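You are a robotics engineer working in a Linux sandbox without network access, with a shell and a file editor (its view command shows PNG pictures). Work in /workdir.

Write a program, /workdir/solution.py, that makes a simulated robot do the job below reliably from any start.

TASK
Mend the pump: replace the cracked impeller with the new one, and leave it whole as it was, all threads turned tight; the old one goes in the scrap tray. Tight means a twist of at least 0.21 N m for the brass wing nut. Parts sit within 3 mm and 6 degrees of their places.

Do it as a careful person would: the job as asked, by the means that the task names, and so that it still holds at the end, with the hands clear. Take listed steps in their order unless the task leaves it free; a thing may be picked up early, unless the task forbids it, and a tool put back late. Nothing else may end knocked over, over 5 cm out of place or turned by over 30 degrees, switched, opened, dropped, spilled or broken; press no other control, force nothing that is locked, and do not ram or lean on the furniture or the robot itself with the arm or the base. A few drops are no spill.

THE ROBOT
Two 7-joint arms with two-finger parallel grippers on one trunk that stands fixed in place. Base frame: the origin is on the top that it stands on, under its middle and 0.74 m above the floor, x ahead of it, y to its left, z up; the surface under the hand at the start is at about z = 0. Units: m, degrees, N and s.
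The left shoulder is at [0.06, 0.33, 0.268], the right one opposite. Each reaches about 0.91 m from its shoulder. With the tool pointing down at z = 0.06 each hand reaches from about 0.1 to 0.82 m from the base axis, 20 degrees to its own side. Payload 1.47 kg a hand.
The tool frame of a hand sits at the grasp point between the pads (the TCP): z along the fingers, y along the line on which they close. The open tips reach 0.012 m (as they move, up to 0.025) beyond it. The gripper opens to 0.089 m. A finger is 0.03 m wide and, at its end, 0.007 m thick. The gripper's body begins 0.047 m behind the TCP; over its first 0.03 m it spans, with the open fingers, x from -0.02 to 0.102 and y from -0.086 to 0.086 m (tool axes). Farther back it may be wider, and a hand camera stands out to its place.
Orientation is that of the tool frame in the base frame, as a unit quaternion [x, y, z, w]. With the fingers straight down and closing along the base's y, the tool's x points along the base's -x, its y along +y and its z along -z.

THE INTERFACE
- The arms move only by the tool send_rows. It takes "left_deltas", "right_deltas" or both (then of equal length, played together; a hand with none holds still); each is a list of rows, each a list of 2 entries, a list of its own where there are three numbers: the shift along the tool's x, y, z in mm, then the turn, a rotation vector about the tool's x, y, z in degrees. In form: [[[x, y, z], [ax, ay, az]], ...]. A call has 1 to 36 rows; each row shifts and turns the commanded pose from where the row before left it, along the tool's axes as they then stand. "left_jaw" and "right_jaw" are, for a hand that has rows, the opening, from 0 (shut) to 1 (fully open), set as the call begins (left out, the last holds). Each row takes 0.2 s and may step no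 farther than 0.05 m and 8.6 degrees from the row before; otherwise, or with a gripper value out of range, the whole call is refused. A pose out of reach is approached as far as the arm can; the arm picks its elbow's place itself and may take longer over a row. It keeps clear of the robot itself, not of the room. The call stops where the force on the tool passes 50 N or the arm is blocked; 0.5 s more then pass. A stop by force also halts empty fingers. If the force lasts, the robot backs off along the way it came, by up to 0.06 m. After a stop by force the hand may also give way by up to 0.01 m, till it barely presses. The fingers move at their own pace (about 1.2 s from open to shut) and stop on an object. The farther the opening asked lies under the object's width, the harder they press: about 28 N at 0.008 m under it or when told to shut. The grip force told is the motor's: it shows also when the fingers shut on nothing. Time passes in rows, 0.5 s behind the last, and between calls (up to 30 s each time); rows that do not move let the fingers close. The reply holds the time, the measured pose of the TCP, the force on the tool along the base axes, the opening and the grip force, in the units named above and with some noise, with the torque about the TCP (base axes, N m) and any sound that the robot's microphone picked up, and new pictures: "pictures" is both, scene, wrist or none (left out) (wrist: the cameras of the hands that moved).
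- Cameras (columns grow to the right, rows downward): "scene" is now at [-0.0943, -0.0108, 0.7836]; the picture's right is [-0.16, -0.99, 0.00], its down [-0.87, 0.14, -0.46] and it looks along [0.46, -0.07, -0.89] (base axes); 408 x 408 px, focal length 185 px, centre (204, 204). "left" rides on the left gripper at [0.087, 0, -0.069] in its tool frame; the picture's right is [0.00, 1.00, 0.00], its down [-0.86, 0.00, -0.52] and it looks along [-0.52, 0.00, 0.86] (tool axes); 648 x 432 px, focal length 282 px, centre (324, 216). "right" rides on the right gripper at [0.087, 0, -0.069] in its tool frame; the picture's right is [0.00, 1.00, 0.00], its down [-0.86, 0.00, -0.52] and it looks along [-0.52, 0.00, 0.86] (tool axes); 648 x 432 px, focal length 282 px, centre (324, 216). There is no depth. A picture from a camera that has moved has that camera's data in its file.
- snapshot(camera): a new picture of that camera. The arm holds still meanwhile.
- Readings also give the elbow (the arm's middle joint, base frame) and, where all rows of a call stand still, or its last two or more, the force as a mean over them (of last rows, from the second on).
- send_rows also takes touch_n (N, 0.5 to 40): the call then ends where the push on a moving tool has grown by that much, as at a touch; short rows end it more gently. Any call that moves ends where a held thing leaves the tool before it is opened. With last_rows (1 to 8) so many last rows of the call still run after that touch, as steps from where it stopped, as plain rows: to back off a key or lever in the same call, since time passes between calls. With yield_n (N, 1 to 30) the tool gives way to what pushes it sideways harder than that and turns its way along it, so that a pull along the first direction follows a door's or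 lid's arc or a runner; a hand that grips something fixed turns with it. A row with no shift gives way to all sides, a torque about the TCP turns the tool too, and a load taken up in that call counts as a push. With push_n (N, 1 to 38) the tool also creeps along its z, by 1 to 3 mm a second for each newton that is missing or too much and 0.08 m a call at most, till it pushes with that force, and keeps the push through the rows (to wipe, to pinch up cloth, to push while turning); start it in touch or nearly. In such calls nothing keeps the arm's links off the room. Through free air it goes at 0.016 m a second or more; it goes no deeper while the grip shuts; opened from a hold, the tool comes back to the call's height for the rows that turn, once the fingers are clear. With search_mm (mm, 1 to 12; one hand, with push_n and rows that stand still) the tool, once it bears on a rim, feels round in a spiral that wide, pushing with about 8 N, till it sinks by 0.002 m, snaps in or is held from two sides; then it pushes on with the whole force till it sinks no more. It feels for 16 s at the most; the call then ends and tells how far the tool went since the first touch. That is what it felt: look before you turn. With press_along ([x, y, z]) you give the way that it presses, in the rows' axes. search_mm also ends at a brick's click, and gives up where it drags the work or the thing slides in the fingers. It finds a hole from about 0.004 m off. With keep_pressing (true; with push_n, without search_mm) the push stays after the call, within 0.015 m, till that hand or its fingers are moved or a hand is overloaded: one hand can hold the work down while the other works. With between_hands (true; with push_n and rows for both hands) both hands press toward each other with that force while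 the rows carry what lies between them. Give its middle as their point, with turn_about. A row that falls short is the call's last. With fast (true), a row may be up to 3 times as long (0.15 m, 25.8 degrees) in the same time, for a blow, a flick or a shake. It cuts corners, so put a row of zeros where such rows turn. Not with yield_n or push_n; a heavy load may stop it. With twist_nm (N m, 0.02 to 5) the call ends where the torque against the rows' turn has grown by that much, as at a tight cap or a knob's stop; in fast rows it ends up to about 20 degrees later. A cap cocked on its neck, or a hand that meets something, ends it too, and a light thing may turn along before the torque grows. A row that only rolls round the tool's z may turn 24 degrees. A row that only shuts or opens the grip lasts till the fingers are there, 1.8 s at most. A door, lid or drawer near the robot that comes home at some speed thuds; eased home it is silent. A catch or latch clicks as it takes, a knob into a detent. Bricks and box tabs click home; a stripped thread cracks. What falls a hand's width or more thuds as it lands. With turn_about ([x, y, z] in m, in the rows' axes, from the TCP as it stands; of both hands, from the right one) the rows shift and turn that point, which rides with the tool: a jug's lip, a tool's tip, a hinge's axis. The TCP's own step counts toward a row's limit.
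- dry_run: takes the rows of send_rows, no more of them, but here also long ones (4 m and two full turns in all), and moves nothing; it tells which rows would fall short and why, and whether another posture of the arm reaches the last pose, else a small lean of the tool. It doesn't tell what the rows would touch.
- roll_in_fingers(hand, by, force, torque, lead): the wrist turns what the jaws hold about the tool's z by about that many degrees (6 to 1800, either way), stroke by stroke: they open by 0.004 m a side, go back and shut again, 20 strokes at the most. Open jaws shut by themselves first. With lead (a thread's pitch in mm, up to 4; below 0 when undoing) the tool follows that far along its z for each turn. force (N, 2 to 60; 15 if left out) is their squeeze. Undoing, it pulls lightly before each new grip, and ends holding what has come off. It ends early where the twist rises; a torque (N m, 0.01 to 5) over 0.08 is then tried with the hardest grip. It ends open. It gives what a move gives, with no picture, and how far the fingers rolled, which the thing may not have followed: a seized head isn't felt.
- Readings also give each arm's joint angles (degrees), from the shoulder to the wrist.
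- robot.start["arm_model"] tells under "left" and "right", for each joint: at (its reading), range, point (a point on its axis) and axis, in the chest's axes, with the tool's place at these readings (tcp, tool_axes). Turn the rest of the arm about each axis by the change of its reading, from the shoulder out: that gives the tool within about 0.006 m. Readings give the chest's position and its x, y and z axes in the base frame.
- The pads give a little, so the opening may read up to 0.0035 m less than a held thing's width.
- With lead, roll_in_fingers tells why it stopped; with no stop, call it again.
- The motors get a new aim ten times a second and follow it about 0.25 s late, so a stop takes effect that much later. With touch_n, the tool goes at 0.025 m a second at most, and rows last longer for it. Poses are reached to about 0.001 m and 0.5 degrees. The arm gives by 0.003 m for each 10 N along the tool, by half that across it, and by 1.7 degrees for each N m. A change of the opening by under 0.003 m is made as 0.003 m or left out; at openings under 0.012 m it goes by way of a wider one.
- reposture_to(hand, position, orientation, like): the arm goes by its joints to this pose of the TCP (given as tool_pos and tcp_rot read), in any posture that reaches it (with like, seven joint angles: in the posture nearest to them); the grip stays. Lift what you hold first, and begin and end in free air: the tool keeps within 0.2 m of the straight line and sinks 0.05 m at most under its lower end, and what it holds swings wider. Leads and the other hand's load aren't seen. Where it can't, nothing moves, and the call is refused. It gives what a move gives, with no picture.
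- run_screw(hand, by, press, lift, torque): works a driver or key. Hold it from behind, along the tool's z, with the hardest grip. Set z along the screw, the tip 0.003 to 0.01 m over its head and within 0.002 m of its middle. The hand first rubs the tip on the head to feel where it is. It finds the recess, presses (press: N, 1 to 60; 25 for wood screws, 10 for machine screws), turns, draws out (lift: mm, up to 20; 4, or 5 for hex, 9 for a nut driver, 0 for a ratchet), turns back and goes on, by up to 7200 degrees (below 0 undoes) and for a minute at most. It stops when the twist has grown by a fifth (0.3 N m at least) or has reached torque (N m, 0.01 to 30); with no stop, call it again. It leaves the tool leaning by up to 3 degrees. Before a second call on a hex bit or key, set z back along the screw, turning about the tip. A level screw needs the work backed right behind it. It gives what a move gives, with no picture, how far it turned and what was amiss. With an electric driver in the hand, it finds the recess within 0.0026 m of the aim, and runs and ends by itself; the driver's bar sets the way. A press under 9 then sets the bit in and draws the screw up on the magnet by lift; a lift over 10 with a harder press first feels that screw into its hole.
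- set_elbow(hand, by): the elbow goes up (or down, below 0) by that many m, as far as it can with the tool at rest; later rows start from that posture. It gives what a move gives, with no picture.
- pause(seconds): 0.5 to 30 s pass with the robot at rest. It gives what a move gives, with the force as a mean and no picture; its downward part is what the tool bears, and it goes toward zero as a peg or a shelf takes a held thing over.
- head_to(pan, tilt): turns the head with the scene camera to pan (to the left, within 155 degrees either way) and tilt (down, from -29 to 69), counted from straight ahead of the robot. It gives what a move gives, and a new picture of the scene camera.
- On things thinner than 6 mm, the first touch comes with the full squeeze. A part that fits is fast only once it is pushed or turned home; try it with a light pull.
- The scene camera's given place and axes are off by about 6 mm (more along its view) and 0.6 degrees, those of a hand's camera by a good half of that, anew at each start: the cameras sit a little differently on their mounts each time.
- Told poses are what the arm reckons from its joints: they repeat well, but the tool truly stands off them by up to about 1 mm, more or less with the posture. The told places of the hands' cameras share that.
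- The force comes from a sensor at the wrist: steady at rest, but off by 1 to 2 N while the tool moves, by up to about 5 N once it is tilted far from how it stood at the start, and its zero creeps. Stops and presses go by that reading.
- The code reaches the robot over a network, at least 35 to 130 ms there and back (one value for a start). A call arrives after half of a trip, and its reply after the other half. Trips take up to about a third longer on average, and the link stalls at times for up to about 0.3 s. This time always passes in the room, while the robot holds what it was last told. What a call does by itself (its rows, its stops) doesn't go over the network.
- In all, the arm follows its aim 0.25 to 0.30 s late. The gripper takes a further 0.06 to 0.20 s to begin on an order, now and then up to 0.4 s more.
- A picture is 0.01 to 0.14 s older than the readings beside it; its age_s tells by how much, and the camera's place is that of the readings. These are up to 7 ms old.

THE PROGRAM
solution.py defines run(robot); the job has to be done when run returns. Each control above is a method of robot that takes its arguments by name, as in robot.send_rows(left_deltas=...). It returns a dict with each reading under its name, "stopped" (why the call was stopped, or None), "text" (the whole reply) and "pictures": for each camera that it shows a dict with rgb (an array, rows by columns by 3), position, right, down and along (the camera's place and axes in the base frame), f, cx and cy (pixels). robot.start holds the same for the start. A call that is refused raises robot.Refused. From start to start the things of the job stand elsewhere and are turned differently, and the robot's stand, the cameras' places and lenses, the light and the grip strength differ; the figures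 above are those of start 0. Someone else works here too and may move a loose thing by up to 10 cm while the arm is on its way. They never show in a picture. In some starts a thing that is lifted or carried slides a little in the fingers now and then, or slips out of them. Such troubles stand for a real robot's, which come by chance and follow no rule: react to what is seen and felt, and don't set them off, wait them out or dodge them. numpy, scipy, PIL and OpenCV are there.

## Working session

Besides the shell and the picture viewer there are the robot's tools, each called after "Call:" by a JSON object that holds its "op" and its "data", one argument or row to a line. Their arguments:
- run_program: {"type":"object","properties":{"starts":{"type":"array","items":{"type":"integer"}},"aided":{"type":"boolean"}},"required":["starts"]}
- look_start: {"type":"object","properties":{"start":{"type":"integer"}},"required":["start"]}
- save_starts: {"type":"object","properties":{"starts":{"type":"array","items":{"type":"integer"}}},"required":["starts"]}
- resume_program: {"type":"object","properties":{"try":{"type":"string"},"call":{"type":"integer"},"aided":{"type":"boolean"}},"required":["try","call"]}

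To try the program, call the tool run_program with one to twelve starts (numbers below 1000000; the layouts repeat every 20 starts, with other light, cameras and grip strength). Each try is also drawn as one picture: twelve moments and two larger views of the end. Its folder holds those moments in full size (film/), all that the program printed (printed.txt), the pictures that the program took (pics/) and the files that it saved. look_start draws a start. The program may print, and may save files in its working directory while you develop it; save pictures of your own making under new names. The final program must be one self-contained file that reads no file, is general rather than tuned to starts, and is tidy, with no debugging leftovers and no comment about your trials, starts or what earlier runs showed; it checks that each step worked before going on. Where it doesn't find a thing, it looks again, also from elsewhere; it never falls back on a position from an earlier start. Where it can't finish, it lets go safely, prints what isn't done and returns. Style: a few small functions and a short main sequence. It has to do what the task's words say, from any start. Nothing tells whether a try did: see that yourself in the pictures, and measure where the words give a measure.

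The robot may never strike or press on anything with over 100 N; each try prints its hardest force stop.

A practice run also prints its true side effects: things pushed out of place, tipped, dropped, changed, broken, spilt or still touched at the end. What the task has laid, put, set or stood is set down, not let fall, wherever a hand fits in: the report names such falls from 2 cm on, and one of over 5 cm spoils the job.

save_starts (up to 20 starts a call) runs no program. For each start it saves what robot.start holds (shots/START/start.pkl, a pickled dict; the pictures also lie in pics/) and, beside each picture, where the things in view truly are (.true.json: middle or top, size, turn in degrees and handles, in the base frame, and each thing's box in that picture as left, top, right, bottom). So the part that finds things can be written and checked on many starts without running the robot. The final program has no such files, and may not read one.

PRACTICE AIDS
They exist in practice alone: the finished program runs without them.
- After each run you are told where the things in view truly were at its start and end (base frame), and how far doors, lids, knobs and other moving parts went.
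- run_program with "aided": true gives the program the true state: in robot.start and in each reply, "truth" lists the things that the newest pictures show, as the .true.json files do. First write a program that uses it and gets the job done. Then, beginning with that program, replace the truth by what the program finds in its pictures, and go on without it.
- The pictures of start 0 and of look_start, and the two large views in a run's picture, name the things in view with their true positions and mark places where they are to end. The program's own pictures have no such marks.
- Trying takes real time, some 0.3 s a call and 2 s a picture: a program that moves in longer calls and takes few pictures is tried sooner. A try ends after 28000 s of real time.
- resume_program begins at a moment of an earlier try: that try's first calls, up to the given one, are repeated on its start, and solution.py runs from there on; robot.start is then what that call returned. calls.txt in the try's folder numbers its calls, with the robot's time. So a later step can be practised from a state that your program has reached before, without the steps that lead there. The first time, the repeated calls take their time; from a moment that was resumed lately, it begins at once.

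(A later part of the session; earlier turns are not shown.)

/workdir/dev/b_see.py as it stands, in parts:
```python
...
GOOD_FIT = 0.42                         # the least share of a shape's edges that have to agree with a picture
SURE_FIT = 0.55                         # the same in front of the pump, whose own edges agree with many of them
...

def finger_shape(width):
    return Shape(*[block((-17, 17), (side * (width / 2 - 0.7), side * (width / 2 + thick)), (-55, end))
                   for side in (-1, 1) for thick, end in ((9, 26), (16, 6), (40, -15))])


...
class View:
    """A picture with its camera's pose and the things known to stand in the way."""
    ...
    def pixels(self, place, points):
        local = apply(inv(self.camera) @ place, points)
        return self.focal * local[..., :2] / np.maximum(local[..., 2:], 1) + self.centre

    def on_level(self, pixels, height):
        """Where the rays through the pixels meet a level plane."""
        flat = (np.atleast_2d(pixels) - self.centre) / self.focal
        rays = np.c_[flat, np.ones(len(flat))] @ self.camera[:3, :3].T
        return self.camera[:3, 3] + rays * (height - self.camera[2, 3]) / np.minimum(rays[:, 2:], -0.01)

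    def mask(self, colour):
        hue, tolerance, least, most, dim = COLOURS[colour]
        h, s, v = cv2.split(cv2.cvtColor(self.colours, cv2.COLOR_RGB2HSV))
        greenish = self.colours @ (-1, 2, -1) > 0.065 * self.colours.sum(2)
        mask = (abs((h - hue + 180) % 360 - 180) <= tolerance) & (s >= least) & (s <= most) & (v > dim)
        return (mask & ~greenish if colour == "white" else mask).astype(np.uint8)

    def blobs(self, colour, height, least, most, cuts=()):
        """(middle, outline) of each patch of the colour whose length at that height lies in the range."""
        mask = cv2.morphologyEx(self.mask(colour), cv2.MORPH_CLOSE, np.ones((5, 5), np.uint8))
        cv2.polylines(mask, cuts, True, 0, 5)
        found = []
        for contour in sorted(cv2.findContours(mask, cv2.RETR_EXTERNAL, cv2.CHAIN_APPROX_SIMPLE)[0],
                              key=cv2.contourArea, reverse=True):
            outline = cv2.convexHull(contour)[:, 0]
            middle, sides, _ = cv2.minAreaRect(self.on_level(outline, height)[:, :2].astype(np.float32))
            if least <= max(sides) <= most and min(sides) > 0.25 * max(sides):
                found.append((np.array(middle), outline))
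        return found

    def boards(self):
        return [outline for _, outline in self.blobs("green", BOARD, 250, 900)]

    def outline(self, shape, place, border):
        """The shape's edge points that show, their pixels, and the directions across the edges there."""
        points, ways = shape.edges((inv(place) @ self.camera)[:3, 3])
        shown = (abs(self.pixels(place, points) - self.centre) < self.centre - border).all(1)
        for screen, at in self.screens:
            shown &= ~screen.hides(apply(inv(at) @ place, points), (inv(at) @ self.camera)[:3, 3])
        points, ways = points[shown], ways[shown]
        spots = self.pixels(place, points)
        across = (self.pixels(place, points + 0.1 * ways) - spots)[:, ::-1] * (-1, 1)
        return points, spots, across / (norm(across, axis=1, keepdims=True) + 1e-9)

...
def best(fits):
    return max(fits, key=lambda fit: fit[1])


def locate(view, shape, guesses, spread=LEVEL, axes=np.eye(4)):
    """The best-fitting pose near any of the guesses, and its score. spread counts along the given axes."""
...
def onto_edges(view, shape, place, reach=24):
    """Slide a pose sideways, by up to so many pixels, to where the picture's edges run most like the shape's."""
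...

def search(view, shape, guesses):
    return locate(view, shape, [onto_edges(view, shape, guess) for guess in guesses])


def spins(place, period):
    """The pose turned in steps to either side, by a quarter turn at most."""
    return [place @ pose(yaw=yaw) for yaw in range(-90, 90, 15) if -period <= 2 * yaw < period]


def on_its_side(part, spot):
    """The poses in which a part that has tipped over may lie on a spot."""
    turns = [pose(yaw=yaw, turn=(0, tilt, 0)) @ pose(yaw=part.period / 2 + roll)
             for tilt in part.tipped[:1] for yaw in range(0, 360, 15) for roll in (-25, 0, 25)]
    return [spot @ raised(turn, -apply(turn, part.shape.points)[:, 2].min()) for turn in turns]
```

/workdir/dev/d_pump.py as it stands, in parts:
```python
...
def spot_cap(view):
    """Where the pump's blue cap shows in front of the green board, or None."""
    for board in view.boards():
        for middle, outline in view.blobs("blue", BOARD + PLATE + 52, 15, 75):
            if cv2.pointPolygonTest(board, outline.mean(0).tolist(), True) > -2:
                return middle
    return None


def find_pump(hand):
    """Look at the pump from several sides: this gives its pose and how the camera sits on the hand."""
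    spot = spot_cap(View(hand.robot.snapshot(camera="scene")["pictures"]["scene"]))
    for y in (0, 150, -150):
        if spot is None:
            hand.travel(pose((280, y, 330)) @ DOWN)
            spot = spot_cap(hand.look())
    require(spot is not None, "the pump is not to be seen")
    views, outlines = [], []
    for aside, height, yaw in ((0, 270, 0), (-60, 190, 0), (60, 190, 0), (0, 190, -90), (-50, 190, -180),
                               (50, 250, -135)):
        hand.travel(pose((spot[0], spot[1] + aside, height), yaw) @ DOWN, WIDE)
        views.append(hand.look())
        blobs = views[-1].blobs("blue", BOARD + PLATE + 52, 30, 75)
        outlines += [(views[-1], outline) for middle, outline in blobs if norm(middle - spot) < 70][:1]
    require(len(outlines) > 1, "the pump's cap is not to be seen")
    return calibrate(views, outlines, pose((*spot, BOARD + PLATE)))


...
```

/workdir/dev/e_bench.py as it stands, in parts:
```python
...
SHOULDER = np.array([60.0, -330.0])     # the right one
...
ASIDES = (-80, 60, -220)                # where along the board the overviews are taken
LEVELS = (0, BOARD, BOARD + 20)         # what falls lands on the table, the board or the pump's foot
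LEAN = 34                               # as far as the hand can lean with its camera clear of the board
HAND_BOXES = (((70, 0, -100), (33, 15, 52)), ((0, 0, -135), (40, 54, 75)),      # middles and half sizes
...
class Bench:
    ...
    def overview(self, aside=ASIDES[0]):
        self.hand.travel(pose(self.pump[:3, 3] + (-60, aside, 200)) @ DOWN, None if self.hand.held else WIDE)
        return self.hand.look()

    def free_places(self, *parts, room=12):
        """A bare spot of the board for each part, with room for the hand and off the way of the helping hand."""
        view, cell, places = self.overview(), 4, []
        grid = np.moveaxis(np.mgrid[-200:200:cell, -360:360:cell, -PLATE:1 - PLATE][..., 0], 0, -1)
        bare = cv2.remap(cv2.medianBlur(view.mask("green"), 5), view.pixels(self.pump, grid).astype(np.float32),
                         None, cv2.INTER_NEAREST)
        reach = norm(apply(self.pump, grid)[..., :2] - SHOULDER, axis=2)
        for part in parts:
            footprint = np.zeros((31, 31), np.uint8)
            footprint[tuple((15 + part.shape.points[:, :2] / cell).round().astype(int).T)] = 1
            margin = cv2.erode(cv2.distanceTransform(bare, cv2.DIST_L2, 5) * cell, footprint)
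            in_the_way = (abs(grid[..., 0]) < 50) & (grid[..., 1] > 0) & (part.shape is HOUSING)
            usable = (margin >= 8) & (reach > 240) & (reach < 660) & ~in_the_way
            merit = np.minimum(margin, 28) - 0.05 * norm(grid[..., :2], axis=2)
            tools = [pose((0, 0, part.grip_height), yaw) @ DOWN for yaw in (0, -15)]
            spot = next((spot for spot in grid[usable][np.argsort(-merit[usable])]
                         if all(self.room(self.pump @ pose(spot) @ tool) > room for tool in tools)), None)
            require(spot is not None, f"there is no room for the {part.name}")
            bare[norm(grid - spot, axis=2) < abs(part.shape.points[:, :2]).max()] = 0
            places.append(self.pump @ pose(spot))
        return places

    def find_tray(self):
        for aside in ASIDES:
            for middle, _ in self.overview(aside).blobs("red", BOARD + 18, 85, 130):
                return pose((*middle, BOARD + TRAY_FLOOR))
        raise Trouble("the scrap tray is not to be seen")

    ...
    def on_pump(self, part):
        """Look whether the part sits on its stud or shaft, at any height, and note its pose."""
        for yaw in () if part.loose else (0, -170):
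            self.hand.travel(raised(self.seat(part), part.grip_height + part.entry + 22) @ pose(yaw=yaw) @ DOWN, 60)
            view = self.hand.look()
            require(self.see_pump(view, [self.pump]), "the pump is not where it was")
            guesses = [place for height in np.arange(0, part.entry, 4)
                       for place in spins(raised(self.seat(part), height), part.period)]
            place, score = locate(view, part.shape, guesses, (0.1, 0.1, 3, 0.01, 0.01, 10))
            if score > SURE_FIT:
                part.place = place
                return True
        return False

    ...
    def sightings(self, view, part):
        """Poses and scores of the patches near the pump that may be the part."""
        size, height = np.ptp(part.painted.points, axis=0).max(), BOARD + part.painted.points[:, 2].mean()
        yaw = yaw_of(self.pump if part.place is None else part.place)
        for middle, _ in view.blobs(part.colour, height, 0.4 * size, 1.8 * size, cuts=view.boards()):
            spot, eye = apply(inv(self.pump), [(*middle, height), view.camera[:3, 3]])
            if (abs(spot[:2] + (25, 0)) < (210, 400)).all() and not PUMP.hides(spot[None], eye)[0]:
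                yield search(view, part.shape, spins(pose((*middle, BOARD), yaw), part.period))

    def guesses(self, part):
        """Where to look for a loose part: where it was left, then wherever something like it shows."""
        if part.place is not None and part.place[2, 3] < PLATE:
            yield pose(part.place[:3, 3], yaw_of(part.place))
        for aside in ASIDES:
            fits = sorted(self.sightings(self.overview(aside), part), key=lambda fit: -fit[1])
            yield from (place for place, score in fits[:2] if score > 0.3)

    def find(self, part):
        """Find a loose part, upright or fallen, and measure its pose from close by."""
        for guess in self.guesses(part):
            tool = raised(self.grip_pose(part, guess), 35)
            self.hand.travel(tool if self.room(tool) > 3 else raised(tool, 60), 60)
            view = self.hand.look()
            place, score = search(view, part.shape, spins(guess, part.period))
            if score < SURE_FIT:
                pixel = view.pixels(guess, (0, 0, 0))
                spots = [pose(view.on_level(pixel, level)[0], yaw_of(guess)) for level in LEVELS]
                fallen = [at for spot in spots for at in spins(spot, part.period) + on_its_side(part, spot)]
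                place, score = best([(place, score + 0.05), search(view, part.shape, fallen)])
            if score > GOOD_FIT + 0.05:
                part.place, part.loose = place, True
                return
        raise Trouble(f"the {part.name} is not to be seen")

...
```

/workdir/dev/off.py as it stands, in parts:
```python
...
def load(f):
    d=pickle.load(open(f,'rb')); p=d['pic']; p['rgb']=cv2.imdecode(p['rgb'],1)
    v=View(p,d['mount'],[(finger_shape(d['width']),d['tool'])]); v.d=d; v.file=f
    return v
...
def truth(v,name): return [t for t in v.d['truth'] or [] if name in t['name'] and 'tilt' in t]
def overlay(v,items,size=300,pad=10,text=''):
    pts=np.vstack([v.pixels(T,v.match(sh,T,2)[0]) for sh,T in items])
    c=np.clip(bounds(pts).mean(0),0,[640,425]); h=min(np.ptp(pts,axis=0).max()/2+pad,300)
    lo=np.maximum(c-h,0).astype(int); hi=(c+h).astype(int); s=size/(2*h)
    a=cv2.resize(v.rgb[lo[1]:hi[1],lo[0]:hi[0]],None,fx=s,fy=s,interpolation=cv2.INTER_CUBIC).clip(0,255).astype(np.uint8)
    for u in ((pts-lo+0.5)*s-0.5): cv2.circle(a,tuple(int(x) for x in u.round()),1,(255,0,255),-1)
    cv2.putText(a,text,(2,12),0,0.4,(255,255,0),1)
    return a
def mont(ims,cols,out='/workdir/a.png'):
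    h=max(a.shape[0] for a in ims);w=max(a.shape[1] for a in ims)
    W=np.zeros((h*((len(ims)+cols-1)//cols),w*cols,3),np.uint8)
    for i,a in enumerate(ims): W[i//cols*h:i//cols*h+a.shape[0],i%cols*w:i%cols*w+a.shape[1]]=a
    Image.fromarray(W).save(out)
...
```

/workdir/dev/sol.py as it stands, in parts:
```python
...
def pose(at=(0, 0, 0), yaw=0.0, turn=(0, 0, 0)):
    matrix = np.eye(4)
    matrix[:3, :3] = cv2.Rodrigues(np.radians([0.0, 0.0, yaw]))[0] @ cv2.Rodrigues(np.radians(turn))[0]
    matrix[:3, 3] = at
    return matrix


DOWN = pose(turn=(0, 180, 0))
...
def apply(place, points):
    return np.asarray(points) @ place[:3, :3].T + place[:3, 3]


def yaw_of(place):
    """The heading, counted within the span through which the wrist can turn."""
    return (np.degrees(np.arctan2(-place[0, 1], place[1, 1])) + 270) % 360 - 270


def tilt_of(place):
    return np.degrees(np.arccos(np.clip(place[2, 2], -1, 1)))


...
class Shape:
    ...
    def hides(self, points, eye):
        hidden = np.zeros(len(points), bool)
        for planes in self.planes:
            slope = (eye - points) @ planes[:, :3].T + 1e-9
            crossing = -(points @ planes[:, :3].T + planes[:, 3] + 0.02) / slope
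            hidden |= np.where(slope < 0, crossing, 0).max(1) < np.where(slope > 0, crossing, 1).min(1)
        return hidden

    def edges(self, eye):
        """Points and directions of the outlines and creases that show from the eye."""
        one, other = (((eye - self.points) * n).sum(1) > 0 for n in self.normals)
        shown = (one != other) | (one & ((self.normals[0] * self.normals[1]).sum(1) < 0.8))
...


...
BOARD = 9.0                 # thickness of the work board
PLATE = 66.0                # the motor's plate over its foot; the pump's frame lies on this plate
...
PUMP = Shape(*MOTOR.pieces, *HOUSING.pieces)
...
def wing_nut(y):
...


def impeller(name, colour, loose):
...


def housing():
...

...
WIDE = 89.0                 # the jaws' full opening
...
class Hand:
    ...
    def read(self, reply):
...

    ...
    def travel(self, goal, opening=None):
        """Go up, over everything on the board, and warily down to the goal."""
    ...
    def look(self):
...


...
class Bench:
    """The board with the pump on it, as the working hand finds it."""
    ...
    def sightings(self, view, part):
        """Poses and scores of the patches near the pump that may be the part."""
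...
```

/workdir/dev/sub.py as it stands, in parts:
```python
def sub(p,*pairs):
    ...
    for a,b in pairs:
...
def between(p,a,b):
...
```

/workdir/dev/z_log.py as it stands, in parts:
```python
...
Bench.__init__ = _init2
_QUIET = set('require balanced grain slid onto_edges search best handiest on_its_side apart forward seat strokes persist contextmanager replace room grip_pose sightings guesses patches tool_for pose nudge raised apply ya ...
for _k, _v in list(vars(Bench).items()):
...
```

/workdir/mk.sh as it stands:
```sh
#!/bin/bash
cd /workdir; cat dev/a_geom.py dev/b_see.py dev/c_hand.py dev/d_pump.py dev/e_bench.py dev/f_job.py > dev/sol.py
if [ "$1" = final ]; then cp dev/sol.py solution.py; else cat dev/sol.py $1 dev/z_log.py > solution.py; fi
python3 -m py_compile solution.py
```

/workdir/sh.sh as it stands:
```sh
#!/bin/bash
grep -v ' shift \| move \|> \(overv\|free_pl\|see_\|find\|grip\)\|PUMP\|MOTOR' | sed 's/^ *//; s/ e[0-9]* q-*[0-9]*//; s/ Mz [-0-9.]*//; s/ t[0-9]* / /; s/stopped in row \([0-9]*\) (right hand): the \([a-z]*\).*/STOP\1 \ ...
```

```bash
cd /workdir && grep -n -B12 -A50 '!!' runs/023_start65/log.txt | cut -d- -f2- | ./sh.sh | head -70
```

```text
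dry every row is in reach
#350 feel <231.8 -10.1 116.7 y-0.2 t0.2> F -0.5 0.0 1.0 w60.2 g0
['HOUSING'] 12 (<233.0 -10.0 9.0 y-0.4 t0.0>, 0.75)
dry every row is in reach
#354 feel <233.1 -9.7 81.7 y-0.7 t0.0> F -0.3 0.2 0.8 w25.9 g0
#355 jaws <233.2 -9.8 81.8 y-0.5 t0.1> F 0.0 0.0 1.0 w12.2 g28
479:  !! slip_on Trouble('the housing slipped out of the fingers')
480: !! fit_housing Trouble('the housing slipped out of the fingers')
> free_hand #356 .
#357 jaws <233.2 -10.2 195.8 y-0.5 t0.1> F -0.4 0.0 0.6 w14.1 g0
#358 feel <233.0 -10.3 230.6 y-0.5 t0.2> F -0.3 0.0 0.8 w14.1 g0
> follow_pump #358 .
LOOK v0360 pump housing [235, -14, 40] y-85 t0
= see_pump True
> fit_housing #360 . housing
> on_pump #360 . housing
= see_pump True
['HOUSING'] 180 (<296.1 130.2 76.8 y0.2 t0.0>, 0.19)
= see_pump True
['HOUSING'] 180 (<296.3 130.5 74.7 y-15.6 t0.0>, 0.16)
= on_pump False
> slip_on #364 . housing 8
> pick_up #364 . housing
dry every row is in reach
#367 feel <233.7 -9.3 116.2 y-0.5 t0.1> F -0.5 0.2 1.0 w60.2 g0
['HOUSING'] 12 (<235.0 -13.9 9.0 y4.6 t0.0>, 0.73)
dry every row is in reach
#371 feel <234.8 -14.4 81.6 y4.4 t0.2> F -0.3 0.2 0.9 w25.9 g0
#373 jaws <234.8 -14.2 81.8 y4.9 t0.2> F -0.5 0.5 1.0 w12.2 g28
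#376 feel <296.5 129.7 215.1 y0.1 t0.4> F -0.6 0.2 -0.1 w12.2 g28
LOOK v0377 pump housing [297, 130, 173] y-90 t0
['HOUSING'] 12 (<297.1 129.8 142.3 y0.1 t0.4>, 0.71)
['HOUSING'] 3 (<296.6 129.8 142.3 y0.1 t0.2>, 0.75)
= see_grasp True
```

```bash
cd /workdir && grep -n -m1 -B22 -A6 '!!' runs/023_start63/log.txt | cut -c1-210; cat lk.py; python3 lk.py 2 1.3 runs/023_start63/v0304.pkl runs/023_start63/v0332.pkl
```

```text
1-> get_ready #0 .
2-      #1 t2 Lmove <429.6 172.4 380.3 y0.0 t0.0> F 0.1 -0.2 0.4 Mz 0.01 w88.9 g0 e565 q-154
3-      #2 t7 Lget_ready <369.7 500.4 379.7 y-89.8 t0.1> F 0.0 -0.1 0.4 Mz 0.0 w88.9 g0 e555 q69
4-      #3 t8 move <430.2 -171.0 370.2 y-0.1 t0.2> F -0.2 -0.1 0.0 Mz 0.01 w88.9 g0 e550 q-140
5-      #4 t10 get_ready <329.8 -170.2 370.1 y0.0 t0.3> F -0.3 -0.1 -0.1 Mz 0.0 w88.9 g0 e546 q-150
6- > find_pump #4 .
7-  > spot_cap #5 .
8:  !! find_pump Refused('the rows must be a list of 1 to 36 entries')
9- !! get_ready Refused('the rows must be a list of 1 to 36 entries')
10-> get_ready #5 .
11-      #6 t11 Lmove <369.9 500.3 379.8 y-89.8 t0.1> F -0.1 -0.3 0.3 Mz 0.0 w88.9 g0 e555 q69
12-      #7 t12 Lget_ready <369.9 500.3 379.8 y-89.8 t0.1> F -0.1 -0.1 0.3 Mz 0.0 w88.9 g0 e555 q69
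13-      #8 t13 move <329.8 -170.2 370.0 y0.0 t0.3> F -0.2 -0.2 0.0 Mz 0.01 w88.9 g0 e546 q-150
14-      #9 t14 get_ready <329.8 -170.2 370.0 y0.0 t0.3> F -0.2 0.0 -0.1 Mz 0.0 w88.9 g0 e546 q-150
import sys; sys.path.insert(0,'/workdir/dev')
from off import *
sc=float(sys.argv[2])
mont([cv2.resize(load(f).rgb.astype(np.uint8),None,fx=sc,fy=sc,interpolation=cv2.INTER_AREA) for f in sys.argv[3:]],int(sys.argv[1]))
```

View /workdir/a.png

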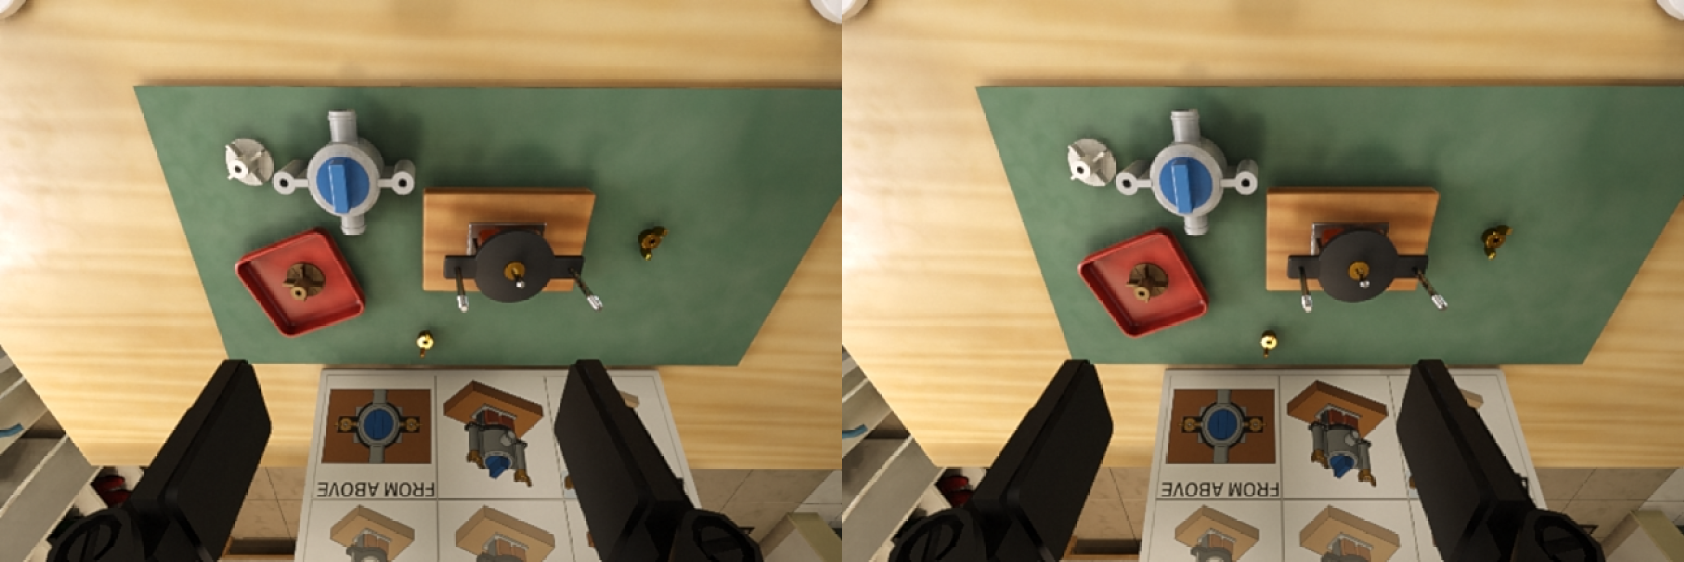

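```bash
cd /workdir && sed -n 14,40p runs/023_start63/log.txt | cut -c1-160; ls runs/023_start63/pics | head; cat t5.py; cat dev/off.py
```

```text
      #9 t14 get_ready <329.8 -170.2 370.0 y0.0 t0.3> F -0.2 0.0 -0.1 Mz 0.0 w88.9 g0 e546 q-150
 > find_pump #9 .
  > spot_cap #10 .
      #11 t16 move <280.0 0.1 330.8 y-0.0 t0.2> F -0.4 0.1 0.2 Mz 0.0 w88.9 g0 e563 q-129
    LOOK v0012 new impeller [224, -148, 23] y-56 t0; pump housing [295, 80, 106] y-90 t0; brass wing nut [295, 127, 129] y-90 t0; brass wing nut [295, 33, 129] 
  > spot_cap #12 .
      #13 t18 move <296.1 75.9 269.5 y0.0 t0.3> F -0.2 -0.3 0.3 Mz 0.0 w88.9 g0 e562 q-120
    LOOK v0014 
      #15 t19 move <296.2 16.0 190.3 y0.0 t0.1> F -0.2 0.0 0.0 Mz 0.0 w88.9 g0 e565 q-127
    LOOK v0016 
      #17 t21 move <296.1 136.5 189.6 y0.0 t0.2> F -0.2 -0.1 0.0 Mz 0.0 w88.9 g0 e542 q-112
    LOOK v0018 
      #19 t23 move <296.2 75.6 190.2 y-90.0 t0.5> F -0.1 -0.1 -0.1 Mz 0.0 w88.9 g0 e559 q-29
    LOOK v0020 
      #21 t25 move <295.8 25.6 189.8 y-180.1 t0.4> F -0.1 0.2 0.0 Mz 0.01 w88.9 g0 e564 q54
    LOOK v0022 
      #23 t27 move <296.5 126.3 249.6 y-134.8 t0.4> F -0.1 0.2 0.0 Mz 0.01 w88.9 g0 e551 q21
    LOOK v0024 
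  > calibrate #24 . . <296.0 75.9 75.0 y0.0 t0.0>
  = calibrate (<295.5 79.8 75.0 y-0.1 t0.0>, <4.2 -1.5 4.3 y0.3 t0.7>)
 = find_pump (<295.5 79.8 75.0 y-0.1 t0.0>, <4.2 -1.5 4.3 y0.3 t0.7>)
> remove_nut #24 . wing nut housing
 > free_places #24 . housing wing nut
  > overview #24 .
      #25 t33 move <235.2 -0.6 276.1 y0.1 t0.3> F 0.0 0.1 -0.2 Mz 0.0 w88.9 g0 e561 q-121
    LOOK v0026 
 = free_places (<231.3 -56.1 9.0 y-0.1 t0.0>, <295.7 223.8 9.0 y-0.1 t0.0>)
000_left.json
000_left.png
000_right.json
000_right.png
000_scene.json
000_scene.png
006_scene.json
006_scene.png
011_scene.json
011_scene.png
import sys; sys.path.insert(0,'/workdir/dev')
from off import *
out=[]
for d in sorted(glob.glob('/workdir/shots/*')):
    s=pickle.load(open(d+'/start.pkl','rb')); t=json.load(open(glob.glob(d+'/pics/*scene*.true.json')[0]))
    t=t if isinstance(t,list) else t['things']
    c=[np.array(x['centre'][:2])*1000 for x in t if 'housing' in x['name'] and 'tilt' in x]
    p=spot_cap(View(s['pictures']['scene'])); out.append('%s:%s'%(d.split('/')[-1],'None' if p is None else '%.0f'%norm(p-c[0]) if c else '?'))
print(*out)
import sys,pickle,glob,json,time,os; sys.path.insert(0,'/workdir/dev')
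from sol import *
from PIL import Image
np.set_printoptions(suppress=True,precision=2,linewidth=170)
def load(f):
    d=pickle.load(open(f,'rb')); p=d['pic']; p['rgb']=cv2.imdecode(p['rgb'],1)
    v=View(p,d['mount'],[(finger_shape(d['width']),d['tool'])]); v.d=d; v.file=f
    return v
def fmt(x): return '<%.1f %.1f %.1f y%.1f t%.1f>' % (*x[:3, 3], yaw_of(x), tilt_of(x))
def truth(v,name): return [t for t in v.d['truth'] or [] if name in t['name'] and 'tilt' in t]
def overlay(v,items,size=300,pad=10,text=''):
    pts=np.vstack([v.pixels(T,v.match(sh,T,2)[0]) for sh,T in items])
    c=np.clip(bounds(pts).mean(0),0,[640,425]); h=min(np.ptp(pts,axis=0).max()/2+pad,300)
    lo=np.maximum(c-h,0).astype(int); hi=(c+h).astype(int); s=size/(2*h)
    a=cv2.resize(v.rgb[lo[1]:hi[1],lo[0]:hi[0]],None,fx=s,fy=s,interpolation=cv2.INTER_CUBIC).clip(0,255).astype(np.uint8)
    for u in ((pts-lo+0.5)*s-0.5): cv2.circle(a,tuple(int(x) for x in u.round()),1,(255,0,255),-1)
    cv2.putText(a,text,(2,12),0,0.4,(255,255,0),1)
    return a
def mont(ims,cols,out='/workdir/a.png'):
    h=max(a.shape[0] for a in ims);w=max(a.shape[1] for a in ims)
    W=np.zeros((h*((len(ims)+cols-1)//cols),w*cols,3),np.uint8)
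    for i,a in enumerate(ims): W[i//cols*h:i//cols*h+a.shape[0],i%cols*w:i%cols*w+a.shape[1]]=a
    Image.fromarray(W).save(out)
def masks(v):
    a=np.zeros_like(v.rgb,dtype=np.uint8)
    for c,col in dict(green=(0,90,0),brown=(120,70,30),white=(255,255,255),blue=(0,0,255),red=(255,0,0),brass=(255,255,0)).items(): a[v.mask(c)>0]=col
    return a
```

```bash
cd /workdir && cat t4.py; cat dev/sub.py; cat > t6.py <<'E'
import sys; sys.path.insert(0,'/workdir/dev')
from off import *
j=json.load(open('runs/023_start63/pics/006_scene.json')); print(j)
E
python3 t6.py; nproc; ls -d runs/* | wc -l; du -sh runs
```

```text
import sys; sys.path.insert(0,'/workdir/dev')
from off import *
P={'nut':wing_nut(0),'new':impeller('new','white',1),'cracked':impeller('c','brown',1),'housing':housing()}
for r in sorted(sum([glob.glob('/workdir/runs/%s*'%a) for a in sys.argv[1:]],[])):
    res={k:[[],[0]] for k in P}; t0=time.time(); n=0
    for f in sorted(glob.glob(r+'/v*.pkl'))[:45]:
        d=pickle.load(open(f,'rb'))
        if d['by']!='overview' or n>4: continue
        v=load(f); b=Bench.__new__(Bench); b.pump=d['pump']; n+=1
        for k,p in P.items():
            T=[np.array(t['centre'][:2])*1000 for t in truth(v,k) if t['centre'][2]<0.045]
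            S=list(b.sightings(v,p))
            res[k][0]+=[max([s for p,s in S if norm(p[:2,3]-t)<10],default=0) for t in T]
            res[k][1]+=[s for p,s in S if all(norm(p[:2,3]-t)>10 for t in T)]
    print(r[-2:],*['%s %.2f z%d/%d f%.2f |'%(k[:3],min([x for x in a if x],default=0),a.count(0),len(a),max(b)) for k,(a,b) in res.items()],'%.1f'%((time.time()-t0)/n))
def sub(p,*pairs):
    p='/workdir/dev/'+p; s=open(p).read()
    for a,b in pairs:
        assert a in s,a
        s=s.replace(a,b)
    open(p,'w').write(s)
def between(p,a,b):
    s=open('/workdir/dev/'+p).read(); i=s.index(a); return s[i:s.index(b,i+1)] if b else s[i:]
{'position': [-0.0891, -0.0089, 0.7885], 'right': [-0.1242, -0.9923, 0.0], 'down': [-0.8453, 0.1058, -0.5237], 'along': [0.5196, -0.065, -0.8519], 'f': 177.7, 'cx': 204.0, 'cy': 204.0, 'age_s': 0.054}
2
57
1.6G	runs
```

View /workdir/runs/023_start63/pics/006_scene.png

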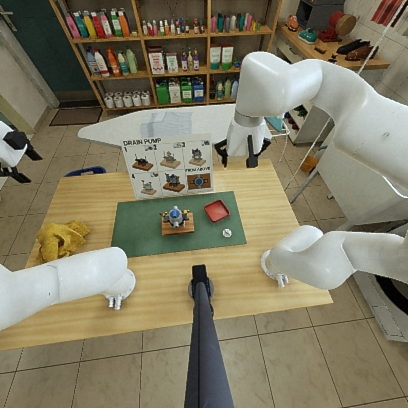

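```bash
cd /workdir && cp -r dev dev_023 && cat > e1.py <<'E'
import sys; sys.path.insert(0,'dev')
from sub import *
sub('b_see.py',
('''    def blobs(self, colour, height, least, most, cuts=()):''','''    def from_above(self, colour, place):
        """How much of the colour shows at each point of the grid, laid at that pose."""
        return cv2.remap(cv2.blur(self.mask(colour).astype(np.float32), (5, 5)),
                         self.pixels(place, GRID).astype(np.float32), None, cv2.INTER_LINEAR)

    def blobs(self, colour, height, least, most):'''),
('''        cv2.polylines(mask, cuts, True, 0, 5)
''',''),
('''    def boards(self):
        return [outline for _, outline in self.blobs("green", BOARD, 250, 900)]

''',''),
('''

def finger_shape''','''CELL = 4                                # of a grid on the board's level, in the pump's frame
GRID = np.moveaxis(np.mgrid[-240:200:CELL, -400:400:CELL, -PLATE:1 - PLATE][..., 0], 0, -1)


def finger_shape'''))
sub('d_pump.py',
('''    for board in view.boards():''','''    for _, board in view.blobs("green", BOARD, 250, 900)[:1]:'''),
('''            if cv2.pointPolygonTest(board, outline.mean(0).tolist(), True) > -2:''','''            if norm(middle) < 700 and cv2.pointPolygonTest(board, outline.mean(0).tolist(), True) > -2:'''),
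('''    spot = spot_cap(View(hand.robot.snapshot(camera="scene")["pictures"]["scene"]))
    for y in (0, 150, -150):
        if spot is None:
            hand.travel(pose((280, y, 330)) @ DOWN)
            spot = spot_cap(hand.look())
''','''    for y in (0, 150, -150):
        hand.travel(pose((280, y, 330)) @ DOWN, WIDE)
        spot = spot_cap(hand.look())
        if spot is not None:
            break
'''))
sub('e_bench.py',
(between('e_bench.py','        view, cell, places = self.overview()','        for part in parts:'),
'''        bare, places = self.overview().from_above("green", self.pump).round().astype(np.uint8), []
        reach = norm(apply(self.pump, GRID)[..., :2] - SHOULDER, axis=2)
'''),
(between('e_bench.py','        size, height = np.ptp(part.painted','    def guesses'),
'''        middle, size = part.painted.points.mean(0), part.painted.points[:, :2].std() / CELL
        cover = view.from_above(part.colour, self.pump @ pose(middle))
        patch = cv2.GaussianBlur(cover, (0, 0), size) - cv2.GaussianBlur(cover, (0, 0), 2 * size)
        peaks = (patch > 0.05) & (patch == cv2.dilate(patch, np.ones((9, 9))))
        spots = GRID[peaks][np.argsort(-patch[peaks])]
        for spot in spots[~PUMP.hides(spots + middle, (inv(self.pump) @ view.camera)[:3, 3])][:6]:
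            yield search(view, part.shape, spins(self.pump @ pose(spot), part.period))

'''))
s=open('dev/e_bench.py').read()
import re
a=between('e_bench.py','        for part in parts:','    def find_tray')
s=s.replace(a,a.replace('grid','GRID').replace('cell','CELL')); open('dev/e_bench.py','w').write(s)
E
python3 e1.py && ./mk.sh && (python3 t4.py 023 017 > o1.txt & python3 t4.py 018 > o2.txt; wait; cat o1.txt o2.txt)
```

```text
28 nut 0.75 z1/7 f0.62 | new 0.80 z0/5 f0.56 | cra 0.77 z0/1 f0.58 | hou 0.71 z0/2 f0.43 | 1.7
29 nut 0.69 z0/7 f0.63 | new 0.73 z0/5 f0.38 | cra 0.70 z0/1 f0.56 | hou 0.71 z0/2 f0.44 | 1.8
30 nut 0.72 z0/7 f0.60 | new 0.76 z0/5 f0.88 | cra 0.79 z0/1 f0.56 | hou 0.75 z1/2 f0.44 | 1.7
31 nut 0.75 z0/7 f0.64 | new 0.72 z0/5 f0.39 | cra 0.77 z0/1 f0.56 | hou 0.76 z0/2 f0.43 | 1.5
32 nut 0.62 z0/5 f0.60 | new 0.61 z0/5 f0.38 | cra 0.00 z0/0 f0.41 | hou 0.00 z0/0 f0.38 | 1.8
33 nut 0.79 z0/7 f0.58 | new 0.77 z0/5 f0.63 | cra 0.77 z0/1 f0.58 | hou 0.80 z0/2 f0.46 | 1.8
60 nut 0.81 z1/7 f0.59 | new 0.82 z0/5 f0.52 | cra 0.82 z0/1 f0.59 | hou 0.80 z0/2 f0.46 | 1.7
63 nut 0.71 z0/6 f0.55 | new 0.72 z0/5 f0.48 | cra 0.70 z0/1 f0.36 | hou 0.70 z0/2 f0.40 | 1.7
64 nut 0.68 z1/7 f0.59 | new 0.76 z0/5 f0.77 | cra 0.75 z0/1 f0.73 | hou 0.72 z0/2 f0.49 | 1.9
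65 nut 0.73 z1/7 f0.63 | new 0.68 z0/5 f0.64 | cra 0.76 z0/1 f0.55 | hou 0.72 z0/2 f0.41 | 1.7
66 nut 0.80 z0/6 f0.64 | new 0.80 z0/5 f0.40 | cra 0.79 z0/1 f0.61 | hou 0.80 z0/2 f0.46 | 1.8
67 nut 0.69 z0/7 f0.60 | new 0.58 z0/5 f0.39 | cra 0.67 z0/1 f0.40 | hou 0.59 z0/2 f0.40 | 1.7
34 nut 0.81 z0/7 f0.61 | new 0.75 z0/5 f0.48 | cra 0.81 z0/1 f0.72 | hou 0.81 z0/2 f0.44 | 1.8
35 nut 0.75 z0/7 f0.58 | new 0.75 z0/5 f0.59 | cra 0.75 z0/1 f0.50 | hou 0.70 z1/2 f0.00 | 1.3
36 nut 0.58 z0/7 f0.60 | new 0.65 z0/5 f0.82 | cra 0.60 z0/1 f0.68 | hou 0.67 z0/2 f0.37 | 1.8
37 nut 0.71 z0/7 f0.55 | new 0.78 z0/5 f0.50 | cra 0.75 z0/1 f0.48 | hou 0.75 z0/2 f0.42 | 1.7
38 nut 0.73 z0/7 f0.59 | new 0.79 z0/5 f0.60 | cra 0.76 z0/1 f0.58 | hou 0.73 z0/2 f0.42 | 1.8
40 nut 0.81 z0/7 f0.61 | new 0.79 z0/5 f0.80 | cra 0.80 z0/1 f0.61 | hou 0.78 z0/2 f0.46 | 1.9
41 nut 0.75 z0/7 f0.59 | new 0.78 z0/5 f0.49 | cra 0.75 z0/1 f0.58 | hou 0.75 z0/2 f0.43 | 1.5
42 nut 0.81 z1/7 f0.61 | new 0.81 z0/5 f0.45 | cra 0.84 z0/1 f0.46 | hou 0.75 z0/2 f0.44 | 1.7
43 nut 0.74 z0/7 f0.60 | new 0.79 z0/5 f0.49 | cra 0.77 z0/1 f0.53 | hou 0.76 z0/2 f0.43 | 1.8
44 nut 0.80 z0/7 f0.65 | new 0.76 z0/5 f0.77 | cra 0.00 z0/0 f0.58 | hou 0.00 z0/0 f0.43 | 1.6
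45 nut 0.71 z1/7 f0.57 | new 0.72 z0/5 f0.44 | cra 0.71 z0/1 f0.49 | hou 0.68 z0/2 f0.39 | 1.7
59 nut 0.73 z0/7 f0.61 | new 0.72 z0/5 f0.69 | cra 0.79 z0/1 f0.56 | hou 0.68 z0/2 f0.43 | 1.8
```

```bash
cd /workdir && cat > t7.py <<'E'
import sys; sys.path.insert(0,'/workdir/dev')
from off import *
P={'nut':wing_nut(0),'new':impeller('new','white',1),'cracked':impeller('c','brown',1),'housing':housing()}
R=[]
for r in sorted(sum([glob.glob('/workdir/runs/%s*'%a) for a in sys.argv[2:]],[])):
    n=0
    for f in sorted(glob.glob(r+'/v*.pkl'))[:60]:
        d=pickle.load(open(f,'rb'))
        if d['by']!='overview': continue
        n+=1
        if n not in (1,3,5,6): continue
        v=load(f); b=Bench.__new__(Bench); b.pump=d['pump']
        for k,p in P.items():
            T=[np.array(t['centre'][:2])*1000 for t in truth(v,k) if t['centre'][2]<0.045]
            S=list(b.sightings(v,p))
            for pl,s in S: R.append((f,k,pl,s,any(norm(pl[:2,3]-t)<10 for t in T)))
            for t in T:
                if not any(norm(pl[:2,3]-t)<10 for pl,s in S): R.append((f,k,pose((*t,9)),0,True))
pickle.dump(R,open(sys.argv[1],'wb'))
E
(python3 t7.py r1.pk 023 017 & python3 t7.py r2.pk 018; wait); cat > t8.py <<'E'
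import sys; sys.path.insert(0,'/workdir/dev')
from off import *
P={'nut':wing_nut(0),'new':impeller('new','white',1),'cracked':impeller('c','brown',1),'housing':housing()}
R=pickle.load(open('r1.pk','rb'))+pickle.load(open('r2.pk','rb'))
ims=[]
for k in ('nut','new','cracked'):
    seen=set()
    for f,kk,pl,s,ok in sorted(R,key=lambda r:-r[3]):
        if kk==k and not ok and f[:-9] not in seen and len(seen)<8:
            seen.add(f[:-9]); ims.append(overlay(load(f),[(P[k].shape,pl)],170,25,'%s %s %.2f'%(f[-12:-4],k,s)))
for f,k,pl,s,ok in [r for r in R if r[4] and r[3]==0][:8]:
    v=load(f); v.screens=[]; ims.append(overlay(v,[(P[k].shape,pl)],170,25,'MISS %s %s'%(f[-12:-4],k)))
mont(ims,8)
E
python3 t8.py
```

```text
(no output)
```

View /workdir/a.png

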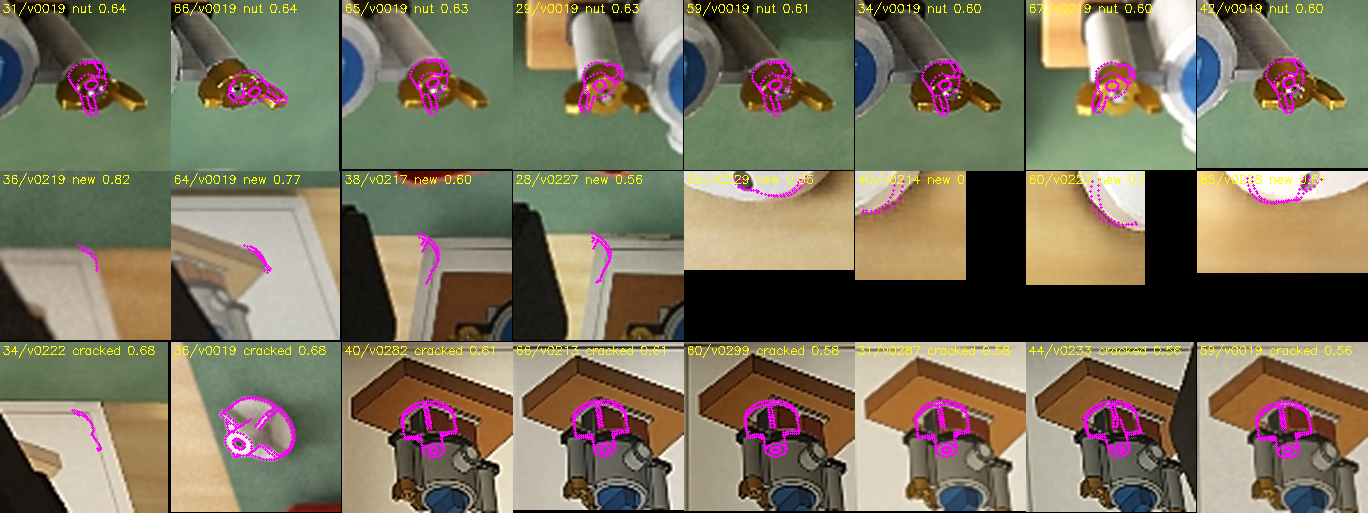

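```bash
cd /workdir && cat > e1.py <<'E'
import sys; sys.path.insert(0,'dev')
from sub import *
sub('b_see.py',
('''    def outline(self, shape, place, border):
        """The shape's edge points that show, their pixels, and the directions across the edges there."""
        points, ways = shape.edges((inv(place) @ self.camera)[:3, 3])
        shown = (abs(self.pixels(place, points) - self.centre) < self.centre - border).all(1)
        for screen, at in self.screens:
            shown &= ~screen.hides(apply(inv(at) @ place, points), (inv(at) @ self.camera)[:3, 3])
''','''    def shows(self, place, points, border=1):
        shown = (abs(self.pixels(place, points) - self.centre) < self.centre - border).all(1)
        for screen, at in self.screens:
            shown &= ~screen.hides(apply(inv(at) @ place, points), (inv(at) @ self.camera)[:3, 3])
        return shown

    def share(self, colour, shape, place):
        """How much of the shape shows in that colour."""
        points = 0.8 * shape.points + 0.2 * shape.points.mean(0)
        columns, rows = self.pixels(place, points[self.shows(place, points)]).round().astype(int).T
        return self.mask(colour)[rows, columns].sum() / len(points)

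    def outline(self, shape, place, border):
        """The shape's edge points that show, their pixels, and the directions across the edges there."""
        points, ways = shape.edges((inv(place) @ self.camera)[:3, 3])
        shown = self.shows(place, points, border)
'''))
E
python3 e1.py && ./mk.sh && cat > t9.py <<'E'
import sys; sys.path.insert(0,'/workdir/dev')
from off import *
P={'nut':wing_nut(0),'new':impeller('new','white',1),'cracked':impeller('c','brown',1),'housing':housing()}
R=pickle.load(open('r1.pk','rb'))+pickle.load(open('r2.pk','rb'))
v=None; O=[]
for f,k,pl,s,ok in R:
    if s<0.3: continue
    if v is None or v.file!=f: v=load(f)
    O.append((k,ok,s,v.share(P[k].colour,P[k].painted,pl),f[-12:-4],(inv(v.d['pump'])@pl)[:2,3].round()))
for k in P:
    print(k,'true shares',np.percentile([o[3] for o in O if o[0]==k and o[1]],[0,2,10,50]))
    print('  false',*['%.2f/%.2f%s'%(o[2],o[3],o[5]) for o in sorted([o for o in O if o[0]==k and not o[1] and o[5][0]<170],key=lambda o:-o[2]*min(1,o[3]/.4))[:8]])
# close views
C={k:[] for k in P}; X={k:[] for k in P}
for r in sorted(glob.glob('runs/01[7-9]*')+glob.glob('runs/02*')):
    for f in sorted(glob.glob(r+'/v*.pkl')):
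        d=pickle.load(open(f,'rb'))
        if d['by']!='find': continue
        v=load(f)
        for k,p in P.items():
            for t in truth(v,k):
                c=np.array(t['centre'])*1000
                if c[2]<45 and t['tilt']<5 and norm(c[:2]-d['tool'][:2,3])<15:
                    pl=pose((*c[:2],9+4*(k=='cracked')),t['yaw']+90*(k=='housing'))
                    C[k].append(v.share(p.colour,p.painted,pl))
                    if k in('new','cracked'): X[k].append(v.share('brown' if k=='new' else 'white',p.painted,pl))
for k in P: print(k,len(C[k]),np.percentile(C[k],[0,2,10,50]),X[k] and np.percentile(X[k],[50,90,100]))
E
python3 t9.py
```

```text
nut true shares [0.1  0.12 0.15 0.66]
  false 0.63/0.57[ 68. 108.] 0.63/0.74[ 65. -34.] 0.61/0.79[ 68. 109.] 0.60/0.63[ 70. 105.] 0.60/0.84[ 68. -35.] 0.59/0.69[ 67. 110.] 0.59/0.87[ 69. 106.] 0.59/0.51[ 71. 113.]
new true shares [0.78 0.81 0.93 0.98]
  false 0.50/0.83[ 113. -157.] 0.50/0.82[ 112. -157.] 0.46/0.90[ 77. 191.] 0.45/0.73[ 116. -154.] 0.44/0.81[132. -96.] 0.44/0.85[125. -96.] 0.44/0.90[ 78. 190.] 0.43/0.41[104. -95.]
cracked true shares [0.69 0.76 0.91 1.  ]
  false 0.32/0.64[-92. -86.] 0.32/0.67[-91. -85.] 0.32/0.72[-92. -87.] 0.32/0.69[-92. -87.] 0.32/0.69[-91. -88.] 0.31/0.68[-91. -86.] 0.31/0.67[-93. -87.] 0.31/0.67[-91. -86.]
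housing true shares [0.21 0.21 0.83 1.  ]
  false
nut 96 [0.19 0.22 0.26 0.4 ] []
new 37 [0.53 0.54 0.67 0.95] [0.   0.02 0.04]
cracked 24 [0.81 0.82 0.86 0.96] [0. 0. 0.]
housing 46 [0.42 0.42 0.48 0.85] []
```

```bash
cd /workdir && cat > e1.py <<'E'
import sys; sys.path.insert(0,'dev')
from sub import *
sub('b_see.py',
(between('b_see.py','    def share(','    def outline('),
'''    def trust(self, part, place):
        """1 if most of a part at that pose shows, and some of it in its colour; else less."""
        points = 0.8 * part.painted.points + 0.2 * part.painted.points.mean(0)
        columns, rows = self.pixels(place, points[self.shows(place, points)]).round().astype(int).T
        return min(1, 1.5 * len(rows) / len(points), 10 * self.mask(part.colour)[rows, columns].sum() / len(points))

'''),
(between('b_see.py','def search(','def spins('),
'''def search(view, part, guesses):
    """The best-fitting pose of a loose part, from rough guesses, and its score."""
    place, score = locate(view, part.shape, [onto_edges(view, part.shape, guess) for guess in guesses])
    return place, score * view.trust(part, place)


'''),
('-240:200:CELL','-240:176:CELL'))
open('dev/b_see.py','a').write('''

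def recognise(view, part, guess):
    """The pose of a loose part, upright or fallen, that shows at about the guess, and its score."""
    place, score = search(view, part, spins(guess, part.period))
    if score > SURE_FIT:
        return place, score
    spots = [pose(view.on_level(view.pixels(guess, (0, 0, 0)), level)[0], yaw_of(guess)) for level in LEVELS]
    fallen = [at for spot in spots for at in spins(spot, part.period) + on_its_side(part, spot)]
    return best([(place, score + 0.05), search(view, part, fallen)])
''')
sub('b_see.py',('''CELL = 4 ''','''LEVELS = (0, BOARD, BOARD + 20)         # what falls lands on the table, the board or the pump's foot
CELL = 4 '''))
sub('e_bench.py',
('''LEVELS = (0, BOARD, BOARD + 20)         # what falls lands on the table, the board or the pump's foot
''',''),
('search(view, part.shape, spins(self.pump','search(view, part, spins(self.pump'),
(between('e_bench.py','''            view = self.hand.look()
            place, score = search(''','            if score > GOOD_FIT + 0.05'),'''            place, score = recognise(self.hand.look(), part, guess)
'''))
sub('z_log.py',("'require balanced","'require recognise balanced"))
E
python3 e1.py && ./mk.sh && cat > t10.py <<'E'
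import sys; sys.path.insert(0,'/workdir/dev')
from off import *
P={'nut':wing_nut(0),'new':impeller('new','white',1),'cracked':impeller('c','brown',1),'housing':housing()}
rng=np.random.default_rng(0); R=[]
for r in sorted(sum([glob.glob('/workdir/runs/%s*'%a) for a in sys.argv[2:]],[])):
    for f in sorted(glob.glob(r+'/v*.pkl')):
        d=pickle.load(open(f,'rb'))
        if d['by']!='find': continue
        v=load(f)
        for k,p in P.items():
            here=[t for t in truth(v,k) if t['centre'][2]<0.045 and norm(np.array(t['centre'][:2])*1000-d['tool'][:2,3])<25]
            if not here and rng.random()<0.6 and not (k=='new' and d['tool'][2,3]>110): continue
            g=pose((*(np.array(here[0]['centre'][:2])*1000 if here else d['tool'][:2,3])+rng.normal(0,2 if here else 20,2),9))
            pl,s=recognise(v,p,g)
            ok=any(norm(np.array(t['centre'][:2])*1000-pl[:2,3])<4 for t in truth(v,k))
            R.append((f,k,pl,s,bool(here),ok))
pickle.dump(R,open(sys.argv[1],'wb'))
E
cat > t11.py <<'E'
import sys; sys.path.insert(0,'/workdir/dev')
from off import *
P={'nut':wing_nut(0),'new':impeller('new','white',1),'cracked':impeller('c','brown',1),'housing':housing()}
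R=pickle.load(open('r1.pk','rb'))+pickle.load(open('r2.pk','rb')); ims=[]
for k in P:
    T=[r for r in R if r[1]==k and r[4]]; F=sorted([r for r in R if r[1]==k and not r[5]],key=lambda r:-r[3])
    print(k,len(T),'wrong',sum(not r[5] or tilt_of(r[2])>5 for r in T),np.percentile([r[3] for r in T],[0,5,50]),'false',len(F),np.array([r[3] for r in F[:10]]))
    for f,_,pl,s,*_ in F[:5]:
        if s>.3: ims.append(overlay(load(f),[(P[k].shape,pl)],200,25,'%s %s %.2f'%(f[-12:-4],k,s)))
mont(ims,7)
E
time (python3 t10.py r1.pk 023 017_start3 & python3 t10.py r2.pk 018_start3 018_start4[12]; wait); python3 t11.py
```

```text
nut 81 wrong 15 [0.57 0.61 0.72] false 55 [0.68 0.67 0.67 0.66 0.65 0.65 0.64 0.64 0.64 0.63]
new 16 wrong 0 [0.59 0.6  0.76] false 77 [0.47 0.44 0.42 0.42 0.4  0.4  0.4  0.39 0.38 0.37]
cracked 17 wrong 1 [0.59 0.59 0.63] false 62 [0.65 0.34 0.32 0.31 0.31 0.31 0.29 0.27 0.27 0.26]
housing 34 wrong 0 [0.65 0.66 0.75] false 49 [0.05 0.05 0.05 0.05 0.05 0.05 0.05 0.05 0.05 0.05]
real	5m33.280s
user	8m16.437s
sys	0m0.530s
```

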